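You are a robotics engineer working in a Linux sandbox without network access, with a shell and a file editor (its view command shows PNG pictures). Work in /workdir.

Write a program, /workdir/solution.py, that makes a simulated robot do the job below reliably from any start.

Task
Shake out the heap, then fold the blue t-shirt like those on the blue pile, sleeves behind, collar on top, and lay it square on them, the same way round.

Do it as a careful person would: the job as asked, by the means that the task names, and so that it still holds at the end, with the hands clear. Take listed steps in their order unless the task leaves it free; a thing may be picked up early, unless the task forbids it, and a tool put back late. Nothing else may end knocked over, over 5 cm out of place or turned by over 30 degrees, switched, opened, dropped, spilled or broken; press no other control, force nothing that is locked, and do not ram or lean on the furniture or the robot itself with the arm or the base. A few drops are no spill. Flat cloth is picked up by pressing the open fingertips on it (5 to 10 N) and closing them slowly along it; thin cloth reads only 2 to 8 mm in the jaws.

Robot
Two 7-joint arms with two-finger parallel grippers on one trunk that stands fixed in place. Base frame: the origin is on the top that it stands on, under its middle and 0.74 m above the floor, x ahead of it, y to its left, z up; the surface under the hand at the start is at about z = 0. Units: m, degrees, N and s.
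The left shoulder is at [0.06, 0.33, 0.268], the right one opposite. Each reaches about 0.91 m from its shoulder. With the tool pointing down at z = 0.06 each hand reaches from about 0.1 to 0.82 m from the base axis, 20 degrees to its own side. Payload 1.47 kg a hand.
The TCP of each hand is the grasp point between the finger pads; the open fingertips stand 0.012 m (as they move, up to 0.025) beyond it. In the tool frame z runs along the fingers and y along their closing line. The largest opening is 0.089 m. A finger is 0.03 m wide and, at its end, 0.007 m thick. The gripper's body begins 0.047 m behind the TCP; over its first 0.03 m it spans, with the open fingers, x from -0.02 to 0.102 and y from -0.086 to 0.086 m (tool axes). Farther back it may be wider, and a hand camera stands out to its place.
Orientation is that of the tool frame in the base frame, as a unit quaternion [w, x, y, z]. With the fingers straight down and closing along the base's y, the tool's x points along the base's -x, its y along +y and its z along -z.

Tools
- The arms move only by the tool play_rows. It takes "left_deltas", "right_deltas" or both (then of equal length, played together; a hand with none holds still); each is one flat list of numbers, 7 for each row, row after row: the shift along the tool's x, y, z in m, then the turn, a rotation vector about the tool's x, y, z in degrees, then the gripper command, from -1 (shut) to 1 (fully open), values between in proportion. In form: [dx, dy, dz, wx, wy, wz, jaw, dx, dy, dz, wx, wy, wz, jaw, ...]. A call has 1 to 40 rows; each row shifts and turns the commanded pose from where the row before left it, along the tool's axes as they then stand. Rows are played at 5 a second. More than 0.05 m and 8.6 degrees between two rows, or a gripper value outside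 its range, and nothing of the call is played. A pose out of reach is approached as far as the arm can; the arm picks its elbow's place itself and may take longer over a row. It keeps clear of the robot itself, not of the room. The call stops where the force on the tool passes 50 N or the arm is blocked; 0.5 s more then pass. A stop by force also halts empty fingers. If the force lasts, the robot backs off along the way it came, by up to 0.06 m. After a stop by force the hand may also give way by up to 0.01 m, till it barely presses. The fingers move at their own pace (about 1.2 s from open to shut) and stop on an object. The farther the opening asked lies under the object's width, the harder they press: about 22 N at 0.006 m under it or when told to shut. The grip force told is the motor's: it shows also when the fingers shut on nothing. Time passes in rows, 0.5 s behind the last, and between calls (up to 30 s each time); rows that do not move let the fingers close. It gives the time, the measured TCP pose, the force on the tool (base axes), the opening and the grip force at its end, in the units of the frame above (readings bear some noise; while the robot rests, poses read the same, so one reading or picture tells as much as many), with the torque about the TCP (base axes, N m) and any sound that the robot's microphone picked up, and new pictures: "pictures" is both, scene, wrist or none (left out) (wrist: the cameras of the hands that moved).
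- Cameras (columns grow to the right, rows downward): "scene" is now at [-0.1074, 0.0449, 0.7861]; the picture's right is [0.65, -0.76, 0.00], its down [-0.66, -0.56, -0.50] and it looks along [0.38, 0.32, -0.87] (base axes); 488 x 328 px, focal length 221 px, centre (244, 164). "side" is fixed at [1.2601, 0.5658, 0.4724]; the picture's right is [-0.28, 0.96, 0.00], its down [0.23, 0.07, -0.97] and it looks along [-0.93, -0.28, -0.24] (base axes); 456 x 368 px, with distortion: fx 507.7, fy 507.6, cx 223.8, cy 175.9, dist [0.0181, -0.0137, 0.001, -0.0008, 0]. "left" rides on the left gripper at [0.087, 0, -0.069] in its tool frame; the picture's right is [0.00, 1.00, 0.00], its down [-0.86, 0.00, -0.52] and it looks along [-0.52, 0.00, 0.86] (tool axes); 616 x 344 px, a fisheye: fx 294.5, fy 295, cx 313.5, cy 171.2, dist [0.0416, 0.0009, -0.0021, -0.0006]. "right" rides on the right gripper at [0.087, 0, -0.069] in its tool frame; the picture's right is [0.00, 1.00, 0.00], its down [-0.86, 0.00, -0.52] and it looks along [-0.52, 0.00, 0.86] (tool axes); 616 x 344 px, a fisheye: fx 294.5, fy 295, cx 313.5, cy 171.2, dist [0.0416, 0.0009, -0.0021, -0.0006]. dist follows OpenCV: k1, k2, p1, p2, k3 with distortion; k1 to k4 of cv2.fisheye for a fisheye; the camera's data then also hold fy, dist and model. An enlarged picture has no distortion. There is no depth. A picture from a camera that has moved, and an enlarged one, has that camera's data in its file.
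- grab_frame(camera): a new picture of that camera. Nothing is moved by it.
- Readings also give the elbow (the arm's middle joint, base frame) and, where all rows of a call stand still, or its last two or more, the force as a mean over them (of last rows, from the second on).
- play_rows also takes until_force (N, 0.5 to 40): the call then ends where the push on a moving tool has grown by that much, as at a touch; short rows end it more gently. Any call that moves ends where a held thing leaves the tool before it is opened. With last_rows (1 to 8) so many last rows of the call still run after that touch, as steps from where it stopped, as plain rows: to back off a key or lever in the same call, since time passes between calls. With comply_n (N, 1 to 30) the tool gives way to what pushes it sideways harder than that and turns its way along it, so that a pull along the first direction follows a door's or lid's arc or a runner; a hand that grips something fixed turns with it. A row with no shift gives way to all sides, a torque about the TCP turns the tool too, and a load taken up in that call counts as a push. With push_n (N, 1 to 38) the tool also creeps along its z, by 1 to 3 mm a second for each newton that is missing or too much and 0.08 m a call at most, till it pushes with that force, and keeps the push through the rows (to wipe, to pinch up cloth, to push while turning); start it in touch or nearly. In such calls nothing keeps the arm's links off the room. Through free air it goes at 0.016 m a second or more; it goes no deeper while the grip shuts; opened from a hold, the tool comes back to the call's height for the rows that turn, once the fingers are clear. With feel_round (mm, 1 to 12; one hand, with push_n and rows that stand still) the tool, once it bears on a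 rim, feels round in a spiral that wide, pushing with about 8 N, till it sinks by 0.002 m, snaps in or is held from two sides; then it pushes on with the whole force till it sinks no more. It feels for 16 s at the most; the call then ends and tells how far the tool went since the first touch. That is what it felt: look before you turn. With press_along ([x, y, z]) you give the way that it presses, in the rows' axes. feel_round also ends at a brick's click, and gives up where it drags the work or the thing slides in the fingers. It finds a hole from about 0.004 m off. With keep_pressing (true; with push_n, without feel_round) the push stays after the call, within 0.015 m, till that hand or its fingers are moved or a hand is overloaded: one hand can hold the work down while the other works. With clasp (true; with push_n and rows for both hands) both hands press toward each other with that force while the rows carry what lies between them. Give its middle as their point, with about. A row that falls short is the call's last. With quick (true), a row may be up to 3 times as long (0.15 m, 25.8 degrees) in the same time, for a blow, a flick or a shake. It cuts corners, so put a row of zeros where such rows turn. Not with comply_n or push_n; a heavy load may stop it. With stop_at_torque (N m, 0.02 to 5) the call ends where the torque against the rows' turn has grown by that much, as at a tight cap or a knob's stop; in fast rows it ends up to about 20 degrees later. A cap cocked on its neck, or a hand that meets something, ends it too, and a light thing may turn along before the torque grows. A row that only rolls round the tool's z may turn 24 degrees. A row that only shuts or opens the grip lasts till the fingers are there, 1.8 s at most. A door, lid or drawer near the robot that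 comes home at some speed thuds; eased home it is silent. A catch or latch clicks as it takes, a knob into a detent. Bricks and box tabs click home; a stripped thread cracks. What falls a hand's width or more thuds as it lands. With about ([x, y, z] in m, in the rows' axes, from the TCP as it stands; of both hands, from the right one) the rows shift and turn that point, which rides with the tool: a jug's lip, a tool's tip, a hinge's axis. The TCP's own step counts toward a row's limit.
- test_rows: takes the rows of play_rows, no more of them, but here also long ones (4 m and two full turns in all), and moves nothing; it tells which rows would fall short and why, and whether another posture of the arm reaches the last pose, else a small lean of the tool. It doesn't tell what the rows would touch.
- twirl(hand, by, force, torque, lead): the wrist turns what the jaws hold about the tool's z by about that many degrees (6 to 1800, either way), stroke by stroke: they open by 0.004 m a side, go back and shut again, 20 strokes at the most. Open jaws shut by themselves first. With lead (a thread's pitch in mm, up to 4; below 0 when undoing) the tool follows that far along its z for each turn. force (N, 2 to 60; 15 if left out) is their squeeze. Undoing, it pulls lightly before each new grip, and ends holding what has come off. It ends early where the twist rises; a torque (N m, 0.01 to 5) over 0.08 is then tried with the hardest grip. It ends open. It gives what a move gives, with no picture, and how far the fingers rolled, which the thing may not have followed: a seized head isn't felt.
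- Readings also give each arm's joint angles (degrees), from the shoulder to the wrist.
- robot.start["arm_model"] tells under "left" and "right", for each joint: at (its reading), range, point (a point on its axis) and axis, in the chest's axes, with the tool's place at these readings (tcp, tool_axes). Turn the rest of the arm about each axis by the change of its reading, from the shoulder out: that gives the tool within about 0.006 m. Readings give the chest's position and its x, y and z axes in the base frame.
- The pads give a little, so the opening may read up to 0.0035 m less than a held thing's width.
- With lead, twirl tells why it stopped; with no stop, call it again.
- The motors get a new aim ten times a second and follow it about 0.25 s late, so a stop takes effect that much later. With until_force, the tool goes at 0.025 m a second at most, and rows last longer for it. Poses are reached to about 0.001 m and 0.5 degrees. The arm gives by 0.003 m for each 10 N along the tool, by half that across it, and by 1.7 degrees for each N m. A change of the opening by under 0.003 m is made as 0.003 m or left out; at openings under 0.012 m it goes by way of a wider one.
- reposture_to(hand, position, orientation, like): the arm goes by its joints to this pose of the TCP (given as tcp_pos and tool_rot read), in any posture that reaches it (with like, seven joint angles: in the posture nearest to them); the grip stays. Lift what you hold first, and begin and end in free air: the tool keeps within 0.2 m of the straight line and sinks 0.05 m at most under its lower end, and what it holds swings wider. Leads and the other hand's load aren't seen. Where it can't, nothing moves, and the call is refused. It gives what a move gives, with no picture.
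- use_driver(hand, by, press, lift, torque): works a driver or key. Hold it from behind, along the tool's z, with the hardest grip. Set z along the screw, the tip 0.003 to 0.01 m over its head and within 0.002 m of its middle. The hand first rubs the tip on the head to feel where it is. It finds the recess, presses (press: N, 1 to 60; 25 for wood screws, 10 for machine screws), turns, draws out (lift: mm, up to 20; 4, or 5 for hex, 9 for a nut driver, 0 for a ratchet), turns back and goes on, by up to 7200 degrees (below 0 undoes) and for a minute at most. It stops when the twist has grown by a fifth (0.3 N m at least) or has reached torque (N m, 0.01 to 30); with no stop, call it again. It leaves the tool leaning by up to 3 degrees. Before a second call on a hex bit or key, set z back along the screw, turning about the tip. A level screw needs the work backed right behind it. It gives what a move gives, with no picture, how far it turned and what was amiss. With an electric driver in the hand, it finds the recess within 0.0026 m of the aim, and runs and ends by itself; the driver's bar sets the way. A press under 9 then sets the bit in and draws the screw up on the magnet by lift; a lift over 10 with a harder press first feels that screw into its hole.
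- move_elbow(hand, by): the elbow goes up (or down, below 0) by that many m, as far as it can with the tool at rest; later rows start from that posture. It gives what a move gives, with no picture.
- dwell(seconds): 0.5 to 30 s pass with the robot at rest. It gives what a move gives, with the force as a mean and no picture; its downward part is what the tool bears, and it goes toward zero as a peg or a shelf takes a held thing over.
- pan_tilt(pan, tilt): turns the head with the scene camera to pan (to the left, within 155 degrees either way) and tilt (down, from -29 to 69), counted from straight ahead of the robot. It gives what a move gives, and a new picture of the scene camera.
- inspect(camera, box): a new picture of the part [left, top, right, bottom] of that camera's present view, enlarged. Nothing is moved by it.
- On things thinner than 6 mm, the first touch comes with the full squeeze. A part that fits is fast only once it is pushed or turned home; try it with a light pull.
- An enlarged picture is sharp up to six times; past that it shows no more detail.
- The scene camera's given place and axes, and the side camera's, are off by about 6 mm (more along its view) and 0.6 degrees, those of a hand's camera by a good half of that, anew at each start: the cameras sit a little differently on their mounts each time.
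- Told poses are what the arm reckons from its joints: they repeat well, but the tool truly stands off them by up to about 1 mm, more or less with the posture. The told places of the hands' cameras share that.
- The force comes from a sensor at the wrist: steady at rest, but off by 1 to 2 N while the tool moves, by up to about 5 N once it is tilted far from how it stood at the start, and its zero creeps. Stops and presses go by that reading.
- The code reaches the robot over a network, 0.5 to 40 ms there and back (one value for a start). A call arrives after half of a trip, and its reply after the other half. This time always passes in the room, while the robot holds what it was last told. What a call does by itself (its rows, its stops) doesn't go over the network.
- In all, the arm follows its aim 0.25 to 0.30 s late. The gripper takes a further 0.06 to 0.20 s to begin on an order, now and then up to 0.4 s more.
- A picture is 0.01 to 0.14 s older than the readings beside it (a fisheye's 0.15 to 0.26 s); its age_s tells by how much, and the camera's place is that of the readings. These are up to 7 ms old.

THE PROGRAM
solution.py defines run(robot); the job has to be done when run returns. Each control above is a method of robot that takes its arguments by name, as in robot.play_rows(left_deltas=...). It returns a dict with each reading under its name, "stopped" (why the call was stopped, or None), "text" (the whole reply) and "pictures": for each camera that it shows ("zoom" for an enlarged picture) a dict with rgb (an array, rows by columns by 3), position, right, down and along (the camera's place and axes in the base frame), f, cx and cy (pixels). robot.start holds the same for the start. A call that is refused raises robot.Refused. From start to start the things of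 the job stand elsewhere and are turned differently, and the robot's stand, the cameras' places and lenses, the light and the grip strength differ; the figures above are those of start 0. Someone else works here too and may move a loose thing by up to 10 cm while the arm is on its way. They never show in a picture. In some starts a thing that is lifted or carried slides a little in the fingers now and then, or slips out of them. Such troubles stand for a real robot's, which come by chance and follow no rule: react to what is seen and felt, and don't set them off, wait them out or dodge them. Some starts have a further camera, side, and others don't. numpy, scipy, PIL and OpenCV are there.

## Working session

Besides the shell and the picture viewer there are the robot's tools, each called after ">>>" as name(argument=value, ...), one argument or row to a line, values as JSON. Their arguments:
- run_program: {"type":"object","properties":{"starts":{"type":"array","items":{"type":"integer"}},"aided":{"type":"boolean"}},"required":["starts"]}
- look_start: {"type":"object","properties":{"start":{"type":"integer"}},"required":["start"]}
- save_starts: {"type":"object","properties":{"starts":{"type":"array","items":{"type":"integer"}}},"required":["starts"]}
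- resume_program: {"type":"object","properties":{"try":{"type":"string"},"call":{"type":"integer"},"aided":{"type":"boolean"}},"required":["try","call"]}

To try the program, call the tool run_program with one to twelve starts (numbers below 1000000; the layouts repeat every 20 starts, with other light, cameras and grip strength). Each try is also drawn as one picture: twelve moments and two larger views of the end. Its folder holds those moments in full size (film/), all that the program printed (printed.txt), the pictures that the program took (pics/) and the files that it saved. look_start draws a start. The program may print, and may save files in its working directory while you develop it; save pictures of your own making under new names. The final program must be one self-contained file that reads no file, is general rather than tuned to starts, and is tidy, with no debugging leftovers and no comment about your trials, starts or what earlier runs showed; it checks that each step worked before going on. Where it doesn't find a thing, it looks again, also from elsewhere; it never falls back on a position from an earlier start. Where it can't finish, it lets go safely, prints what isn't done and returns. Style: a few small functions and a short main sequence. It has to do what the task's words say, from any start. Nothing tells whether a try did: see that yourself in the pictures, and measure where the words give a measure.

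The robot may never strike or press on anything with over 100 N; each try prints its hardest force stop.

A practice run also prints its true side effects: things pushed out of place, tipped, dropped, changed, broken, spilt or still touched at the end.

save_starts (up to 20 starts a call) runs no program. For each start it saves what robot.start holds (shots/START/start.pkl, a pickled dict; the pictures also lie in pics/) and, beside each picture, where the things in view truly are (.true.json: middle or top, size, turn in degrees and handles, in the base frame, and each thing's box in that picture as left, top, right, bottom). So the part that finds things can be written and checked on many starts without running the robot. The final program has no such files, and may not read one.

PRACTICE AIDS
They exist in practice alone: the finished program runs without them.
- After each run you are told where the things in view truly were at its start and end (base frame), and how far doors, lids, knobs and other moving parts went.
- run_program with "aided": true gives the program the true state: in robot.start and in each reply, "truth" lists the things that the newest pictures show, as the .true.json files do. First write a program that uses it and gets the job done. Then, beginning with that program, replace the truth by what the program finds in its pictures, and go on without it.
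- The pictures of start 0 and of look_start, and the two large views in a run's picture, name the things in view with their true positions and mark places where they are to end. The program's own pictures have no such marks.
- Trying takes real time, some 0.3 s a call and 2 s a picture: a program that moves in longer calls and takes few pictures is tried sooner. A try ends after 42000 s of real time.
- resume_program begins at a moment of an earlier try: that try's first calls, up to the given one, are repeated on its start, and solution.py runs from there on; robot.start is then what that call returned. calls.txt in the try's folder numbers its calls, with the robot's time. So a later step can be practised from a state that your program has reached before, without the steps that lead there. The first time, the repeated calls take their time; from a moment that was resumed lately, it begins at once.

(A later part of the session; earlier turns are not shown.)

>>> run_program(
  starts=[0,1,2,3,5,7,8,12,16,19,21,30],
  aided=true,
)

```text
start 0: the program ran to its end; ended at 17 s after 12 calls; force stops 0; side effects: none; picture: runs/018_start0/film.png
truly, at the start (base frame, m): blue t-shirt middle [0.341, 0.198, 0.044], its own corners (two of the hem, then the upper outer ends) [[0.248, 0.19, 0.004], [0.352, 0.216, 0.002], [0.261, 0.073, 0.012], [0.273, 0.257, 0.001]], the middle of its top edge [0.451, 0.166, 0.005], 12% lying open; folded blue t-shirt middle [0.369, 0.521, 0.029], turned 89.0 degrees; folded blue t-shirt middle [0.364, 0.53, 0.009], turned 87.0 degrees
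truly, at the end (base frame, m): blue t-shirt middle [0.341, 0.198, 0.044], its own corners (two of the hem, then the upper outer ends) [[0.248, 0.19, 0.004], [0.352, 0.216, 0.002], [0.261, 0.073, 0.012], [0.273, 0.257, 0.001]], the middle of its top edge [0.451, 0.166, 0.005], 12% lying open; green shorts middle [0.395, -0.564, 0.04], its own corners (two of the hem, then the upper outer ends) [[0.338, -0.381, 0.031], [0.323, -0.398, 0.042], [0.243, -0.512, 0.033], [0.243, -0.501, 0.043]], the middle of its top edge [0.235, -0.692, 0.049], 33% lying open; folded green shorts middle [0.373, -0.549, 0.024], turned 91.0 degrees; folded green shorts middle [0.391, -0.534, 0.008], turned 89.0 degrees; laundry tub middle [0.015, 0.585, 0.03], turned 90.0 degrees; folded blue t-shirt middle [0.369, 0.521, 0.029], turned 89.0 degrees; folded blue t-shirt middle [0.364, 0.53, 0.009], turned 87.0 degrees

start 1: the program ran to its end; ended at 17 s after 12 calls; force stops 0; side effects: none; picture: runs/018_start1/film.png
truly, at the start (base frame, m): blue t-shirt middle [0.342, 0.198, 0.044], its own corners (two of the hem, then the upper outer ends) [[0.248, 0.19, 0.004], [0.352, 0.216, 0.002], [0.261, 0.073, 0.012], [0.273, 0.257, 0.001]], the middle of its top edge [0.451, 0.166, 0.005], 12% lying open; folded blue t-shirt middle [0.371, 0.526, 0.029], turned 97.0 degrees; folded blue t-shirt middle [0.366, 0.526, 0.009], turned 95.0 degrees
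truly, at the end (base frame, m): blue t-shirt middle [0.342, 0.198, 0.044], its own corners (two of the hem, then the upper outer ends) [[0.248, 0.19, 0.004], [0.352, 0.216, 0.002], [0.261, 0.073, 0.012], [0.273, 0.257, 0.001]], the middle of its top edge [0.451, 0.166, 0.005], 12% lying open; green shorts middle [0.395, -0.564, 0.04], its own corners (two of the hem, then the upper outer ends) [[0.338, -0.381, 0.031], [0.323, -0.398, 0.042], [0.242, -0.512, 0.033], [0.243, -0.501, 0.043]], the middle of its top edge [0.234, -0.692, 0.049], 33% lying open; folded green shorts middle [0.373, -0.549, 0.024], turned 91.0 degrees; folded green shorts middle [0.391, -0.535, 0.008], turned 89.0 degrees; laundry tub middle [0.015, 0.585, 0.03], turned 90.0 degrees; folded blue t-shirt middle [0.371, 0.526, 0.029], turned 97.0 degrees; folded blue t-shirt middle [0.366, 0.526, 0.009], turned 95.0 degrees

start 2: the program ran to its end; ended at 16 s after 12 calls; force stops 0; side effects: none; picture: runs/018_start2/film.png
truly, at the start (base frame, m): blue t-shirt middle [0.358, 0.177, 0.054], its own corners (two of the hem, then the upper outer ends) [[0.44, 0.138, 0.002], [0.415, 0.156, 0.002], [0.446, 0.225, 0.026], [0.435, 0.218, 0.001]], the middle of its top edge [0.328, 0.187, 0.087], 10% lying open; folded blue t-shirt middle [0.353, 0.535, 0.029], turned 89.0 degrees; folded blue t-shirt middle [0.348, 0.545, 0.009], turned 86.0 degrees
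truly, at the end (base frame, m): blue t-shirt middle [0.358, 0.177, 0.054], its own corners (two of the hem, then the upper outer ends) [[0.44, 0.138, 0.002], [0.415, 0.156, 0.002], [0.446, 0.225, 0.026], [0.435, 0.218, 0.001]], the middle of its top edge [0.328, 0.187, 0.087], 10% lying open; green shorts middle [0.395, -0.564, 0.04], its own corners (two of the hem, then the upper outer ends) [[0.338, -0.381, 0.031], [0.323, -0.398, 0.042], [0.243, -0.512, 0.033], [0.243, -0.501, 0.043]], the middle of its top edge [0.235, -0.692, 0.049], 33% lying open; folded green shorts middle [0.373, -0.549, 0.024], turned 91.0 degrees; folded green shorts middle [0.391, -0.534, 0.008], turned 89.0 degrees; laundry tub middle [0.015, 0.585, 0.03], turned 90.0 degrees; folded blue t-shirt middle [0.353, 0.535, 0.029], turned 89.0 degrees; folded blue t-shirt middle [0.348, 0.545, 0.009], turned 86.0 degrees

start 3: the program ran to its end; ended at 17 s after 12 calls; force stops 0; side effects: none; picture: runs/018_start3/film.png
truly, at the start (base frame, m): blue t-shirt middle [0.358, 0.152, 0.044], its own corners (two of the hem, then the upper outer ends) [[0.452, 0.16, 0.003], [0.348, 0.134, 0.002], [0.439, 0.278, 0.012], [0.427, 0.093, 0.001]], the middle of its top edge [0.249, 0.184, 0.005], 12% lying open; folded blue t-shirt middle [0.351, 0.543, 0.029], turned 92.0 degrees; folded blue t-shirt middle [0.345, 0.549, 0.009], turned 90.0 degrees
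truly, at the end (base frame, m): blue t-shirt middle [0.358, 0.152, 0.044], its own corners (two of the hem, then the upper outer ends) [[0.452, 0.16, 0.003], [0.348, 0.134, 0.002], [0.439, 0.278, 0.012], [0.427, 0.093, 0.001]], the middle of its top edge [0.249, 0.184, 0.005], 12% lying open; green shorts middle [0.395, -0.564, 0.04], its own corners (two of the hem, then the upper outer ends) [[0.338, -0.381, 0.031], [0.323, -0.398, 0.042], [0.242, -0.512, 0.033], [0.243, -0.501, 0.043]], the middle of its top edge [0.234, -0.692, 0.049], 33% lying open; folded green shorts middle [0.373, -0.549, 0.024], turned 91.0 degrees; folded green shorts middle [0.391, -0.535, 0.008], turned 89.0 degrees; laundry tub middle [0.015, 0.585, 0.03], turned 90.0 degrees; folded blue t-shirt middle [0.351, 0.543, 0.029], turned 92.0 degrees; folded blue t-shirt middle [0.345, 0.549, 0.009], turned 90.0 degrees

start 5: the program ran to its end; ended at 17 s after 12 calls; force stops 0; side effects: none; picture: runs/018_start5/film.png
truly, at the start (base frame, m): blue t-shirt middle [0.358, 0.153, 0.044], its own corners (two of the hem, then the upper outer ends) [[0.452, 0.16, 0.003], [0.348, 0.134, 0.002], [0.439, 0.278, 0.012], [0.427, 0.093, 0.001]], the middle of its top edge [0.249, 0.184, 0.005], 12% lying open; folded blue t-shirt middle [0.371, 0.505, 0.029], turned 90.0 degrees; folded blue t-shirt middle [0.365, 0.514, 0.009], turned 88.0 degrees
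truly, at the end (base frame, m): blue t-shirt middle [0.358, 0.153, 0.044], its own corners (two of the hem, then the upper outer ends) [[0.452, 0.16, 0.003], [0.348, 0.134, 0.002], [0.439, 0.278, 0.012], [0.427, 0.093, 0.001]], the middle of its top edge [0.249, 0.184, 0.005], 12% lying open; green shorts middle [0.395, -0.564, 0.04], its own corners (two of the hem, then the upper outer ends) [[0.338, -0.381, 0.031], [0.323, -0.398, 0.042], [0.243, -0.512, 0.033], [0.243, -0.501, 0.043]], the middle of its top edge [0.235, -0.692, 0.049], 33% lying open; folded green shorts middle [0.373, -0.549, 0.024], turned 91.0 degrees; folded green shorts middle [0.391, -0.534, 0.008], turned 89.0 degrees; laundry tub middle [0.015, 0.585, 0.03], turned 90.0 degrees; folded blue t-shirt middle [0.371, 0.505, 0.029], turned 90.0 degrees; folded blue t-shirt middle [0.365, 0.514, 0.009], turned 88.0 degrees

start 7: the program ran to its end; ended at 16 s after 12 calls; force stops 0; side effects: none; picture: runs/018_start7/film.png
truly, at the start (base frame, m): blue t-shirt middle [0.342, 0.173, 0.054], its own corners (two of the hem, then the upper outer ends) [[0.26, 0.212, 0.002], [0.285, 0.195, 0.002], [0.254, 0.125, 0.026], [0.265, 0.132, 0.001]], the middle of its top edge [0.372, 0.164, 0.087], 10% lying open; folded blue t-shirt middle [0.361, 0.526, 0.029], turned 92.0 degrees; folded blue t-shirt middle [0.354, 0.533, 0.009], turned 89.0 degrees
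truly, at the end (base frame, m): blue t-shirt middle [0.342, 0.173, 0.054], its own corners (two of the hem, then the upper outer ends) [[0.26, 0.212, 0.002], [0.285, 0.195, 0.002], [0.254, 0.125, 0.026], [0.265, 0.132, 0.001]], the middle of its top edge [0.372, 0.164, 0.087], 10% lying open; green shorts middle [0.395, -0.564, 0.04], its own corners (two of the hem, then the upper outer ends) [[0.338, -0.381, 0.031], [0.323, -0.398, 0.042], [0.242, -0.512, 0.033], [0.243, -0.501, 0.043]], the middle of its top edge [0.234, -0.692, 0.049], 33% lying open; folded green shorts middle [0.373, -0.549, 0.024], turned 91.0 degrees; folded green shorts middle [0.391, -0.535, 0.008], turned 89.0 degrees; laundry tub middle [0.015, 0.585, 0.03], turned 90.0 degrees; folded blue t-shirt middle [0.361, 0.526, 0.029], turned 92.0 degrees; folded blue t-shirt middle [0.354, 0.533, 0.009], turned 89.0 degrees

start 8: the program ran to its end; ended at 17 s after 12 calls; force stops 0; side effects: none; picture: runs/018_start8/film.png
truly, at the start (base frame, m): blue t-shirt middle [0.358, 0.177, 0.054], its own corners (two of the hem, then the upper outer ends) [[0.44, 0.138, 0.002], [0.415, 0.156, 0.002], [0.446, 0.225, 0.026], [0.435, 0.218, 0.001]], the middle of its top edge [0.328, 0.187, 0.087], 10% lying open; folded blue t-shirt middle [0.382, 0.528, 0.029], turned 91.0 degrees; folded blue t-shirt middle [0.376, 0.535, 0.009], turned 88.0 degrees
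truly, at the end (base frame, m): blue t-shirt middle [0.358, 0.177, 0.054], its own corners (two of the hem, then the upper outer ends) [[0.44, 0.138, 0.002], [0.415, 0.156, 0.002], [0.446, 0.225, 0.026], [0.435, 0.218, 0.001]], the middle of its top edge [0.328, 0.187, 0.087], 10% lying open; green shorts middle [0.395, -0.564, 0.04], its own corners (two of the hem, then the upper outer ends) [[0.338, -0.381, 0.031], [0.323, -0.398, 0.042], [0.243, -0.512, 0.033], [0.243, -0.501, 0.043]], the middle of its top edge [0.235, -0.692, 0.049], 33% lying open; folded green shorts middle [0.373, -0.549, 0.024], turned 91.0 degrees; folded green shorts middle [0.391, -0.534, 0.008], turned 89.0 degrees; laundry tub middle [0.015, 0.585, 0.03], turned 90.0 degrees; folded blue t-shirt middle [0.382, 0.528, 0.029], turned 91.0 degrees; folded blue t-shirt middle [0.376, 0.535, 0.009], turned 88.0 degrees

start 12: the program ran to its end; ended at 16 s after 12 calls; force stops 0; side effects: none; picture: runs/018_start12/film.png
truly, at the start (base frame, m): blue t-shirt middle [0.341, 0.198, 0.044], its own corners (two of the hem, then the upper outer ends) [[0.248, 0.19, 0.004], [0.352, 0.216, 0.002], [0.261, 0.073, 0.012], [0.273, 0.257, 0.001]], the middle of its top edge [0.451, 0.166, 0.005], 12% lying open; folded blue t-shirt middle [0.376, 0.542, 0.029], turned 92.0 degrees; folded blue t-shirt middle [0.37, 0.549, 0.009], turned 89.0 degrees
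truly, at the end (base frame, m): blue t-shirt middle [0.341, 0.198, 0.044], its own corners (two of the hem, then the upper outer ends) [[0.248, 0.19, 0.004], [0.352, 0.216, 0.002], [0.261, 0.073, 0.012], [0.273, 0.257, 0.001]], the middle of its top edge [0.451, 0.166, 0.005], 12% lying open; green shorts middle [0.395, -0.564, 0.04], its own corners (two of the hem, then the upper outer ends) [[0.338, -0.381, 0.031], [0.323, -0.398, 0.042], [0.243, -0.512, 0.033], [0.243, -0.501, 0.043]], the middle of its top edge [0.235, -0.692, 0.049], 33% lying open; folded green shorts middle [0.373, -0.549, 0.024], turned 91.0 degrees; folded green shorts middle [0.391, -0.534, 0.008], turned 89.0 degrees; laundry tub middle [0.015, 0.585, 0.03], turned 90.0 degrees; folded blue t-shirt middle [0.376, 0.542, 0.029], turned 92.0 degrees; folded blue t-shirt middle [0.37, 0.549, 0.009], turned 89.0 degrees

start 16: the program ran to its end; ended at 18 s after 12 calls; force stops 0; side effects: none; picture: runs/018_start16/film.png
truly, at the start (base frame, m): blue t-shirt middle [0.358, 0.177, 0.054], its own corners (two of the hem, then the upper outer ends) [[0.44, 0.138, 0.002], [0.415, 0.156, 0.002], [0.446, 0.225, 0.026], [0.435, 0.218, 0.001]], the middle of its top edge [0.328, 0.187, 0.087], 10% lying open; folded blue t-shirt middle [0.373, 0.493, 0.029], turned 87.0 degrees; folded blue t-shirt middle [0.368, 0.505, 0.009], turned 85.0 degrees
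truly, at the end (base frame, m): blue t-shirt middle [0.358, 0.177, 0.054], its own corners (two of the hem, then the upper outer ends) [[0.44, 0.138, 0.002], [0.415, 0.156, 0.002], [0.446, 0.225, 0.026], [0.435, 0.218, 0.001]], the middle of its top edge [0.328, 0.187, 0.087], 10% lying open; green shorts middle [0.395, -0.564, 0.04], its own corners (two of the hem, then the upper outer ends) [[0.338, -0.381, 0.031], [0.323, -0.398, 0.042], [0.243, -0.512, 0.033], [0.243, -0.501, 0.043]], the middle of its top edge [0.235, -0.692, 0.049], 33% lying open; folded green shorts middle [0.373, -0.549, 0.024], turned 91.0 degrees; folded green shorts middle [0.391, -0.534, 0.008], turned 89.0 degrees; laundry tub middle [0.015, 0.585, 0.03], turned 90.0 degrees; folded blue t-shirt middle [0.373, 0.493, 0.029], turned 87.0 degrees; folded blue t-shirt middle [0.368, 0.505, 0.009], turned 85.0 degrees

start 19: the program ran to its end; ended at 16 s after 12 calls; force stops 0; side effects: none; picture: runs/018_start19/film.png
truly, at the start (base frame, m): blue t-shirt middle [0.358, 0.152, 0.044], its own corners (two of the hem, then the upper outer ends) [[0.452, 0.16, 0.003], [0.348, 0.134, 0.002], [0.439, 0.278, 0.012], [0.427, 0.093, 0.001]], the middle of its top edge [0.249, 0.184, 0.005], 12% lying open; folded blue t-shirt middle [0.378, 0.483, 0.029], turned 93.0 degrees; folded blue t-shirt middle [0.373, 0.488, 0.009], turned 90.0 degrees
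truly, at the end (base frame, m): blue t-shirt middle [0.358, 0.152, 0.044], its own corners (two of the hem, then the upper outer ends) [[0.452, 0.16, 0.003], [0.348, 0.134, 0.002], [0.439, 0.278, 0.012], [0.427, 0.093, 0.001]], the middle of its top edge [0.249, 0.184, 0.005], 12% lying open; green shorts middle [0.395, -0.564, 0.04], its own corners (two of the hem, then the upper outer ends) [[0.338, -0.381, 0.031], [0.323, -0.398, 0.042], [0.242, -0.512, 0.033], [0.243, -0.501, 0.043]], the middle of its top edge [0.234, -0.692, 0.049], 33% lying open; folded green shorts middle [0.373, -0.549, 0.024], turned 91.0 degrees; folded green shorts middle [0.391, -0.535, 0.008], turned 89.0 degrees; laundry tub middle [0.015, 0.585, 0.03], turned 90.0 degrees; folded blue t-shirt middle [0.378, 0.483, 0.029], turned 93.0 degrees; folded blue t-shirt middle [0.373, 0.488, 0.009], turned 90.0 degrees

start 21: the program ran to its end; ended at 17 s after 12 calls; force stops 0; side effects: none; picture: runs/018_start21/film.png
truly, at the start (base frame, m): blue t-shirt middle [0.341, 0.198, 0.044], its own corners (two of the hem, then the upper outer ends) [[0.248, 0.19, 0.004], [0.352, 0.216, 0.002], [0.261, 0.073, 0.012], [0.273, 0.257, 0.001]], the middle of its top edge [0.451, 0.166, 0.005], 12% lying open; folded blue t-shirt middle [0.371, 0.526, 0.029], turned 97.0 degrees; folded blue t-shirt middle [0.366, 0.526, 0.009], turned 95.0 degrees
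truly, at the end (base frame, m): blue t-shirt middle [0.341, 0.198, 0.044], its own corners (two of the hem, then the upper outer ends) [[0.248, 0.19, 0.004], [0.352, 0.216, 0.002], [0.261, 0.073, 0.012], [0.273, 0.257, 0.001]], the middle of its top edge [0.451, 0.166, 0.005], 12% lying open; green shorts middle [0.395, -0.564, 0.04], its own corners (two of the hem, then the upper outer ends) [[0.338, -0.381, 0.031], [0.323, -0.398, 0.042], [0.243, -0.512, 0.033], [0.243, -0.501, 0.043]], the middle of its top edge [0.235, -0.692, 0.049], 33% lying open; folded green shorts middle [0.373, -0.549, 0.024], turned 91.0 degrees; folded green shorts middle [0.391, -0.534, 0.008], turned 89.0 degrees; laundry tub middle [0.015, 0.585, 0.03], turned 90.0 degrees; folded blue t-shirt middle [0.371, 0.526, 0.029], turned 97.0 degrees; folded blue t-shirt middle [0.366, 0.526, 0.009], turned 95.0 degrees

start 30: the program ran to its end; ended at 15 s after 12 calls; force stops 0; side effects: none; picture: runs/018_start30/film.png
truly, at the start (base frame, m): blue t-shirt middle [0.342, 0.198, 0.044], its own corners (two of the hem, then the upper outer ends) [[0.248, 0.19, 0.004], [0.352, 0.216, 0.002], [0.261, 0.073, 0.012], [0.273, 0.257, 0.001]], the middle of its top edge [0.451, 0.166, 0.005], 12% lying open; folded blue t-shirt middle [0.353, 0.53, 0.029], turned 92.0 degrees; folded blue t-shirt middle [0.346, 0.537, 0.009], turned 89.0 degrees
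truly, at the end (base frame, m): blue t-shirt middle [0.342, 0.198, 0.044], its own corners (two of the hem, then the upper outer ends) [[0.248, 0.19, 0.004], [0.352, 0.216, 0.002], [0.261, 0.073, 0.012], [0.273, 0.257, 0.001]], the middle of its top edge [0.451, 0.166, 0.005], 12% lying open; green shorts middle [0.395, -0.564, 0.04], its own corners (two of the hem, then the upper outer ends) [[0.338, -0.381, 0.031], [0.323, -0.398, 0.042], [0.242, -0.512, 0.033], [0.243, -0.501, 0.043]], the middle of its top edge [0.234, -0.692, 0.049], 33% lying open; folded green shorts middle [0.373, -0.549, 0.024], turned 91.0 degrees; folded green shorts middle [0.391, -0.535, 0.008], turned 89.0 degrees; laundry tub middle [0.015, 0.585, 0.03], turned 90.0 degrees; folded blue t-shirt middle [0.353, 0.53, 0.029], turned 92.0 degrees; folded blue t-shirt middle [0.346, 0.537, 0.009], turned 89.0 degrees
```

```bash
cd /workdir; ls; ls src dev; wc -l src/* dev/*.py
```

```text
dev
pics
runs
shots
solution.py
src
start0
v
dev:
e1.py
e10.py
e11.py
e2.py
e3.py
e4.py
e6.py
e7.py
e8.py
e9.py
fold.py
half.py
kin.py
lib0.py
lib1.py
mock.py
mont.py
orth.py
packet.py
sheet.py
summ.py
t10.py
t11.py
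t12.py
t7.py
t8.py
t9.py
unf.py
vis.py
walls.py

src:
a_rig.py
b_see.py
t_cal.py
z_dbg.py
  177 src/a_rig.py
   38 src/b_see.py
   14 src/t_cal.py
   53 src/z_dbg.py
   14 dev/e1.py
   12 dev/e10.py
   12 dev/e11.py
   15 dev/e2.py
   18 dev/e3.py
   92 dev/e4.py
   51 dev/e6.py
   12 dev/e7.py
   23 dev/e8.py
   13 dev/e9.py
  106 dev/fold.py
  124 dev/half.py
   18 dev/kin.py
  103 dev/lib0.py
  143 dev/lib1.py
   64 dev/mock.py
   17 dev/mont.py
   18 dev/orth.py
  143 dev/packet.py
   13 dev/sheet.py
   16 dev/summ.py
   16 dev/t10.py
   16 dev/t11.py
    6 dev/t12.py
   16 dev/t7.py
   10 dev/t8.py
   18 dev/t9.py
   87 dev/unf.py
   21 dev/vis.py
   16 dev/walls.py
 1515 total
```

```bash
cd /workdir; cat src/a_rig.py src/b_see.py src/t_cal.py src/z_dbg.py
```

```text
"""Shake out the blue t-shirt, fold it like those on the blue pile and lay it on them.

The shirt is unfolded by taking its lowest tip again and again until it hangs by its
sleeves. It is then halved face down, its sides are folded in, and the packet is lifted
by its fold and turned face up on to the pile.
"""
from collections import namedtuple

import cv2
import numpy as np
from scipy import ndimage
from scipy.optimize import least_squares
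from scipy.spatial.transform import Rotation

HANDS = ("left", "right")
SIDE = {"left": 1, "right": -1}
OTHER = {"left": "right", "right": "left"}
SHOULDER = {hand: np.array([0.06, 0.33 * SIDE[hand], 0.268]) for hand in HANDS}
FINGER = 0.0245  # from the TCP to the fingertips
OPENING = 0.089


class Miss(Exception):
    """A step did not work."""


# ---------------------------------------------------------------- moving

# Where the fingertips go, how the tool stands, how wide the jaws are; None keeps a part as it is.
Pose = namedtuple("Pose", "tip rot width", defaults=(None, None, None))


def heading(degrees):
    return np.array([np.cos(np.radians(degrees)), np.sin(np.radians(degrees))])


def bearing(vector):
    return np.degrees(np.arctan2(vector[1], vector[0]))


def tool(yaw, lean=(0, 0)):
    """Fingers down with the camera toward yaw, then leant to point by so many degrees along x and y."""
    upright = Rotation.from_euler("ZX", [yaw, 180], degrees=True)
    return Rotation.from_rotvec([lean[1], -lean[0], 0], degrees=True) * upright


def pose(hand, tip, yaw, lean=(0, 0), width=None):
    """The pose asked, leant to or from the shoulder as far as the arm needs to reach it."""
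    tip = np.array(tip, float)
    outward = heading(bearing(tip - SHOULDER[hand]))
    best = (np.inf, None)
    for extra in sorted(range(-45, 81), key=abs):
        rot = tool(yaw, np.add(lean, extra * outward))
        along = rot.apply([0, 0, 1])
        wrist = tip - 0.271 * along - SHOULDER[hand]
        span = np.hypot(wrist @ along, np.linalg.norm(np.cross(wrist, along)) - 0.076)
        excess = max(span - 0.632, 0.165 - span)
        if excess < best[0]:
            best = (excess, rot)
        if excess < 0:
            break
    return Pose(tip, best[1], width)


def both(x, half, z, yaw, pitch=0, y=0.0):
    """Mirrored poses either side of y, turned inward by yaw and pointing that way by pitch."""
    return {hand: pose(hand, [x, y + half * SIDE[hand], z], -yaw * SIDE[hand], pitch * heading(-yaw * SIDE[hand]))
            for hand in HANDS}


class Rig:
    """The robot with its newest readings."""

    def __init__(self, robot):
        self.robot = robot
        self.now = dict(robot.start)
        self.asked = {hand: self.width(hand) if self.width(hand) > 0.025 else 0.0 for hand in HANDS}
        self.camera_error = np.zeros(6)
        self.table_box = None

    def call(self, name, **arguments):
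        try:
            reply = getattr(self.robot, name)(**arguments)
        except self.robot.Refused as refusal:
            raise Miss(f"{name} was refused: {refusal}") from refusal
        self.now.update(reply)
        return reply

    def rot(self, hand):
        return Rotation.from_quat(np.roll(self.now[hand + "_tool_rot"], -1))

    def tip(self, hand):
        return self.now[hand + "_tcp_pos"] + self.rot(hand).apply([0, 0, FINGER])

    def width(self, hand):
        return self.now[hand + "_grip_width"]

    def holds(self, hand):
        return self.asked[hand] == 0 and 0.001 < self.width(hand) < 0.03

    def track(self, legs, step, turn):
        """The poses row by row. A leg maps hands to poses and may ask for more "rows"."""
        hands = [hand for hand in HANDS if any(hand in leg for leg in legs)]
        tracks = {hand: [Pose(self.tip(hand), self.rot(hand), self.asked[hand])] for hand in hands}
        for leg in legs:
            changes, rows = {}, leg.get("rows", 1)
            for hand in hands:
                start = tracks[hand][-1]
                goal = Pose(*(old if new is None else new for old, new in zip(start, leg.get(hand, start))))
                shift, spin = goal.tip - start.tip, (start.rot.inv() * goal.rot).as_rotvec(degrees=True)
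                changes[hand] = (start, shift, spin, goal.width)
                rows = max(rows, int(np.ceil(max(np.linalg.norm(shift) / step, np.linalg.norm(spin) / turn))))
            for hand, (start, shift, spin, width) in changes.items():
                tracks[hand] += [Pose(start.tip + part * shift, start.rot * Rotation.from_rotvec(part * spin, degrees=True), width)
                                 for part in np.arange(1, rows + 1) / rows]
        return {hand: poses[1:] for hand, poses in tracks.items()}

    def deltas(self, hand, poses):
        tcp, rot, flat = np.array(self.now[hand + "_tcp_pos"]), self.rot(hand), []
        for goal in poses:
            goal_tcp = goal.tip - goal.rot.apply([0, 0, FINGER])
            flat += [*rot.inv().apply(goal_tcp - tcp), *(rot.inv() * goal.rot).as_rotvec(degrees=True),
                     min(2 * goal.width / OPENING - 1, 1)]
            tcp, rot = goal_tcp, goal.rot
        return [round(float(value), 6) for value in flat]

    def move(self, *legs, step=0.08, turn=18, **options):
        """Play the legs; any stop but a touch that was asked for is a miss."""
        if step > 0.045:
            options["quick"] = True
        tracks = self.track(legs, step, turn if step > 0.045 else 8)
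        for first in range(0, len(next(iter(tracks.values()))), 40):
            part = {hand: poses[first:first + 40] for hand, poses in tracks.items()}
            reply = self.call("play_rows", **{hand + "_deltas": self.deltas(hand, poses) for hand, poses in part.items()}, **options)
            self.asked.update({hand: poses[-1].width for hand, poses in part.items()})
            if reply["stopped"]:
                if "until_force" in options and "as much as was asked" in reply["stopped"]:
                    return
                raise Miss(reply["stopped"])

    def picture(self, camera="scene", box=None):
        reply = self.call("inspect", camera=camera, box=box) if box else self.call("grab_frame", camera=camera)
        picture = next(iter(reply["pictures"].values()))
        return corrected(picture, self.camera_error) if camera == "scene" else picture


def parked(hand):
    return pose(hand, [0.41, 0.46 * SIDE[hand], 0.31], -20 * SIDE[hand])


def rest_posture(rig, hand):
    """Park the hand with its elbow up and its camera outward."""
    goal = parked(hand)
    rig.call("reposture_to", hand=hand, position=(goal.tip + [0, 0, FINGER]).tolist(),
             orientation=np.roll(goal.rot.as_quat(), 1).tolist(), like=[-20, -19, 0, 120, 0, 80, -40])


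def shifted(rig, hands, shift):
    return {hand: Pose(rig.tip(hand) + shift) for hand in hands}


def jaws(hands, width):
    return {hand: Pose(width=width) for hand in hands}


def bowed(rig, goals):
    """Two legs to the goals that bow round each hand's own shoulder."""
    halfway = {}
    for hand, goal in goals.items():
        ends = np.array([rig.tip(hand), goal.tip]) - SHOULDER[hand]
        middle = ends.mean(0)
        middle[:2] *= np.linalg.norm(ends[:, :2], axis=1).mean() / np.linalg.norm(middle[:2])
        spin = (rig.rot(hand).inv() * goal.rot).as_rotvec()
        halfway[hand] = Pose(SHOULDER[hand] + middle, rig.rot(hand) * Rotation.from_rotvec(spin / 2), goal.width)
    return halfway, goals


# ---------------------------------------------------------------- seeing

def corrected(picture, error):
    turn = Rotation.from_rotvec(error[3:])
    return dict(picture, position=picture["position"] + error[:3],
                **{axis: turn.apply(np.array(picture[axis])) for axis in ("right", "down", "along")})


def project(picture, points):
    rays = np.asarray(points, float) - picture["position"]
    x, y, z = (rays @ picture[axis] for axis in ("right", "down", "along"))
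    if picture.get("model") == "fisheye":
        radius = np.hypot(x, y) + 1e-9
        angle = np.arctan2(radius, z)
        scale = angle * np.polyval([*picture["dist"][::-1], 1], angle ** 2) / radius
    else:
        scale = 1 / np.maximum(z, 1e-6)
    return np.stack([picture["cx"] + picture["f"] * x * scale,
                     picture["cy"] + picture.get("fy", picture["f"]) * y * scale], -1)


def sample(picture, points):
    """The picture's colours at a grid of points."""
    pixels = project(picture, points).astype(np.float32) - 0.5
    return cv2.remap(np.ascontiguousarray(picture["rgb"]), pixels[..., 0], pixels[..., 1], cv2.INTER_LINEAR)


def box_round(picture, points):
    pixels = project(picture, points)
    return [int(value) for value in (*np.maximum(pixels.min(0), 0), *np.minimum(pixels.max(0), picture["rgb"].shape[1::-1]))]


def largest(mask, within=True):
    """The piece of the mask that has most of itself within the given part."""
    labels, count = ndimage.label(mask)
    return labels == 1 + np.argmax(np.bincount(labels[mask & within], minlength=count + 2)[1:])


def main(robot):
    rig = Rig(robot)
    for hand in HANDS: rest_posture(rig, hand)
    pic = rig.call("pan_tilt", pan=0, tilt=50)["pictures"]["scene"]
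    goals = {}
    for hand in HANDS:
        tip = np.array([0.42, 0.14 * SIDE[hand], 0.2]); yaw = bearing(tip - pic["position"]) - 90 * SIDE[hand]
        goals[hand] = Pose(tip, tool(yaw, 90 * heading(yaw)), 0.0)
    rig.move(goals, {"rows": 1})
    rig.picture(); rig.picture(box=box_round(pic, [[x, y, 0.2] for x in (0.36, 0.48) for y in (-0.2, 0.2)]))
    rig.move({"right": parked("right"), "left": pose("left", [0.37, 0.52, 0.40], 0, (22, 0), 0.089)}); rig.picture("left")
    rig.move({"left": pose("left", [0.37, 0.50, 0.40], 90, (0, 25), 0.089)}); rig.picture("left")
    rig.move({"left": pose("left", [0.15, 0.68, 0.31], 45)}); rig.picture(box=box_round(pic, [[x, y, 0] for x in (0.1, 0.68) for y in (-0.55, 0.75)]))
run = main

import sys, time, pickle
_LOG = open("log.txt", "w"); _T0 = time.time(); _S = dict(k=0, truth={}, rig=None)
def _f(v):
    if isinstance(v, (float, np.floating)): return f"{v:.3f}"
    if isinstance(v, np.ndarray): return str(np.round(v.astype(float), 3).tolist()).replace(" ", "") if v.size <= 6 else None
    if isinstance(v, (bool, int, str, np.integer, np.bool_)): return str(v)[:140]
    if isinstance(v, dict): parts = [_f(x) for x in v.values()]
    elif isinstance(v, (tuple, list)): parts = [_f(x) for x in v]
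    else: return None
    return None if None in parts or not 0 < len(parts) < 9 else "(" + ",".join(parts) + ")"
def log(*a): print(*[_f(v) or "_" for v in a], file=_LOG, flush=True)
_call, _picture, _move = Rig.call, Rig.picture, Rig.move
def call(self, name, **k):
    _S["rig"] = self; reply = _call(self, name, **k)
    for t in reply.get("truth") or []:
        if t["name"] != "folded blue t-shirt" or t["centre"][2] > 0.02: _S["truth"][t["name"]] = t
    return reply
def picture(self, camera="scene", box=None):
    pic = _picture(self, camera, box); _S["k"] += 1; f = sys._getframe(1); names = []
    while f and len(names) < 2:
        if not f.f_code.co_name.startswith(("<", "_")): names.append(f.f_code.co_name)
        f = f.f_back
    tag = names[1] if names[0] in ("lying", "hanging") else names[0]
    pickle.dump(dict(pic=pic, truth=_S["truth"], last={k: v for k, v in self.now.items() if k not in ("pictures", "text")}), open(f"s{_S['k']:03d}_{tag}.pkl", "wb"))
    t = _S["truth"].get("blue t-shirt")
    print(f"  snap {_S['k']} {tag} t={self.now['time']}", *(["neck", t["neck"], "top", t["top_z"]] if t else []), file=_LOG, flush=True)
    return pic
def move(self, *legs, **k):
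    t0 = self.now["time"]; tr = self.track(legs, k.get("step", 0.08), k.get("turn", 18) if k.get("step", 0.08) > 0.045 else 8); who = sys._getframe(1).f_code.co_name
    try: _move(self, *legs, **k)
    except Miss as e:
        log("  STOP", who, str(e), *[x for h in tr for x in (h, self.tip(h), str(np.round(self.now[h + "_joint angles"]).astype(int).tolist()))]); raise
    n = len(next(iter(tr.values()))); dt = self.now["time"] - t0
    if "until_force" not in k and "push_n" not in k:
        for h, t in tr.items():
            e = np.linalg.norm(t[-1].tip - self.tip(h))
            if e > 0.008: log("  short", who, h, e, t[-1].tip, str(np.round(self.now[h + "_joint angles"]).astype(int).tolist()))
    if dt > n * 0.2 + 2.0: log("  slow", who, n, "rows", dt)
    for h in tr:
        if abs(self.now[h + "_joint angles"][2]) > 100: log("  flipped", who, h, str(np.round(self.now[h + "_joint angles"]).astype(int).tolist()))
Rig.call, Rig.picture, Rig.move = call, picture, move
TRACE = globals().get("TRACE", "")
def _profile(frame, event, arg):
    if event == "return" and frame.f_globals is globals() and frame.f_code.co_name in TRACE.split():
        rig = _S["rig"]; items = [f"{k}={_f(v)}" for k, v in frame.f_locals.items() if _f(v)]
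        print(f"{frame.f_code.co_name} t={rig.now['time']} w={rig.width('left')},{rig.width('right')} ->{_f(arg)}", *items, file=_LOG, flush=True)
_run = run
def run(robot):
    sys.setprofile(_profile)
    try: _run(robot)
    except Miss as e: log("ABORT", str(e))
    finally: sys.setprofile(None); log("wall", time.time() - _T0)
```

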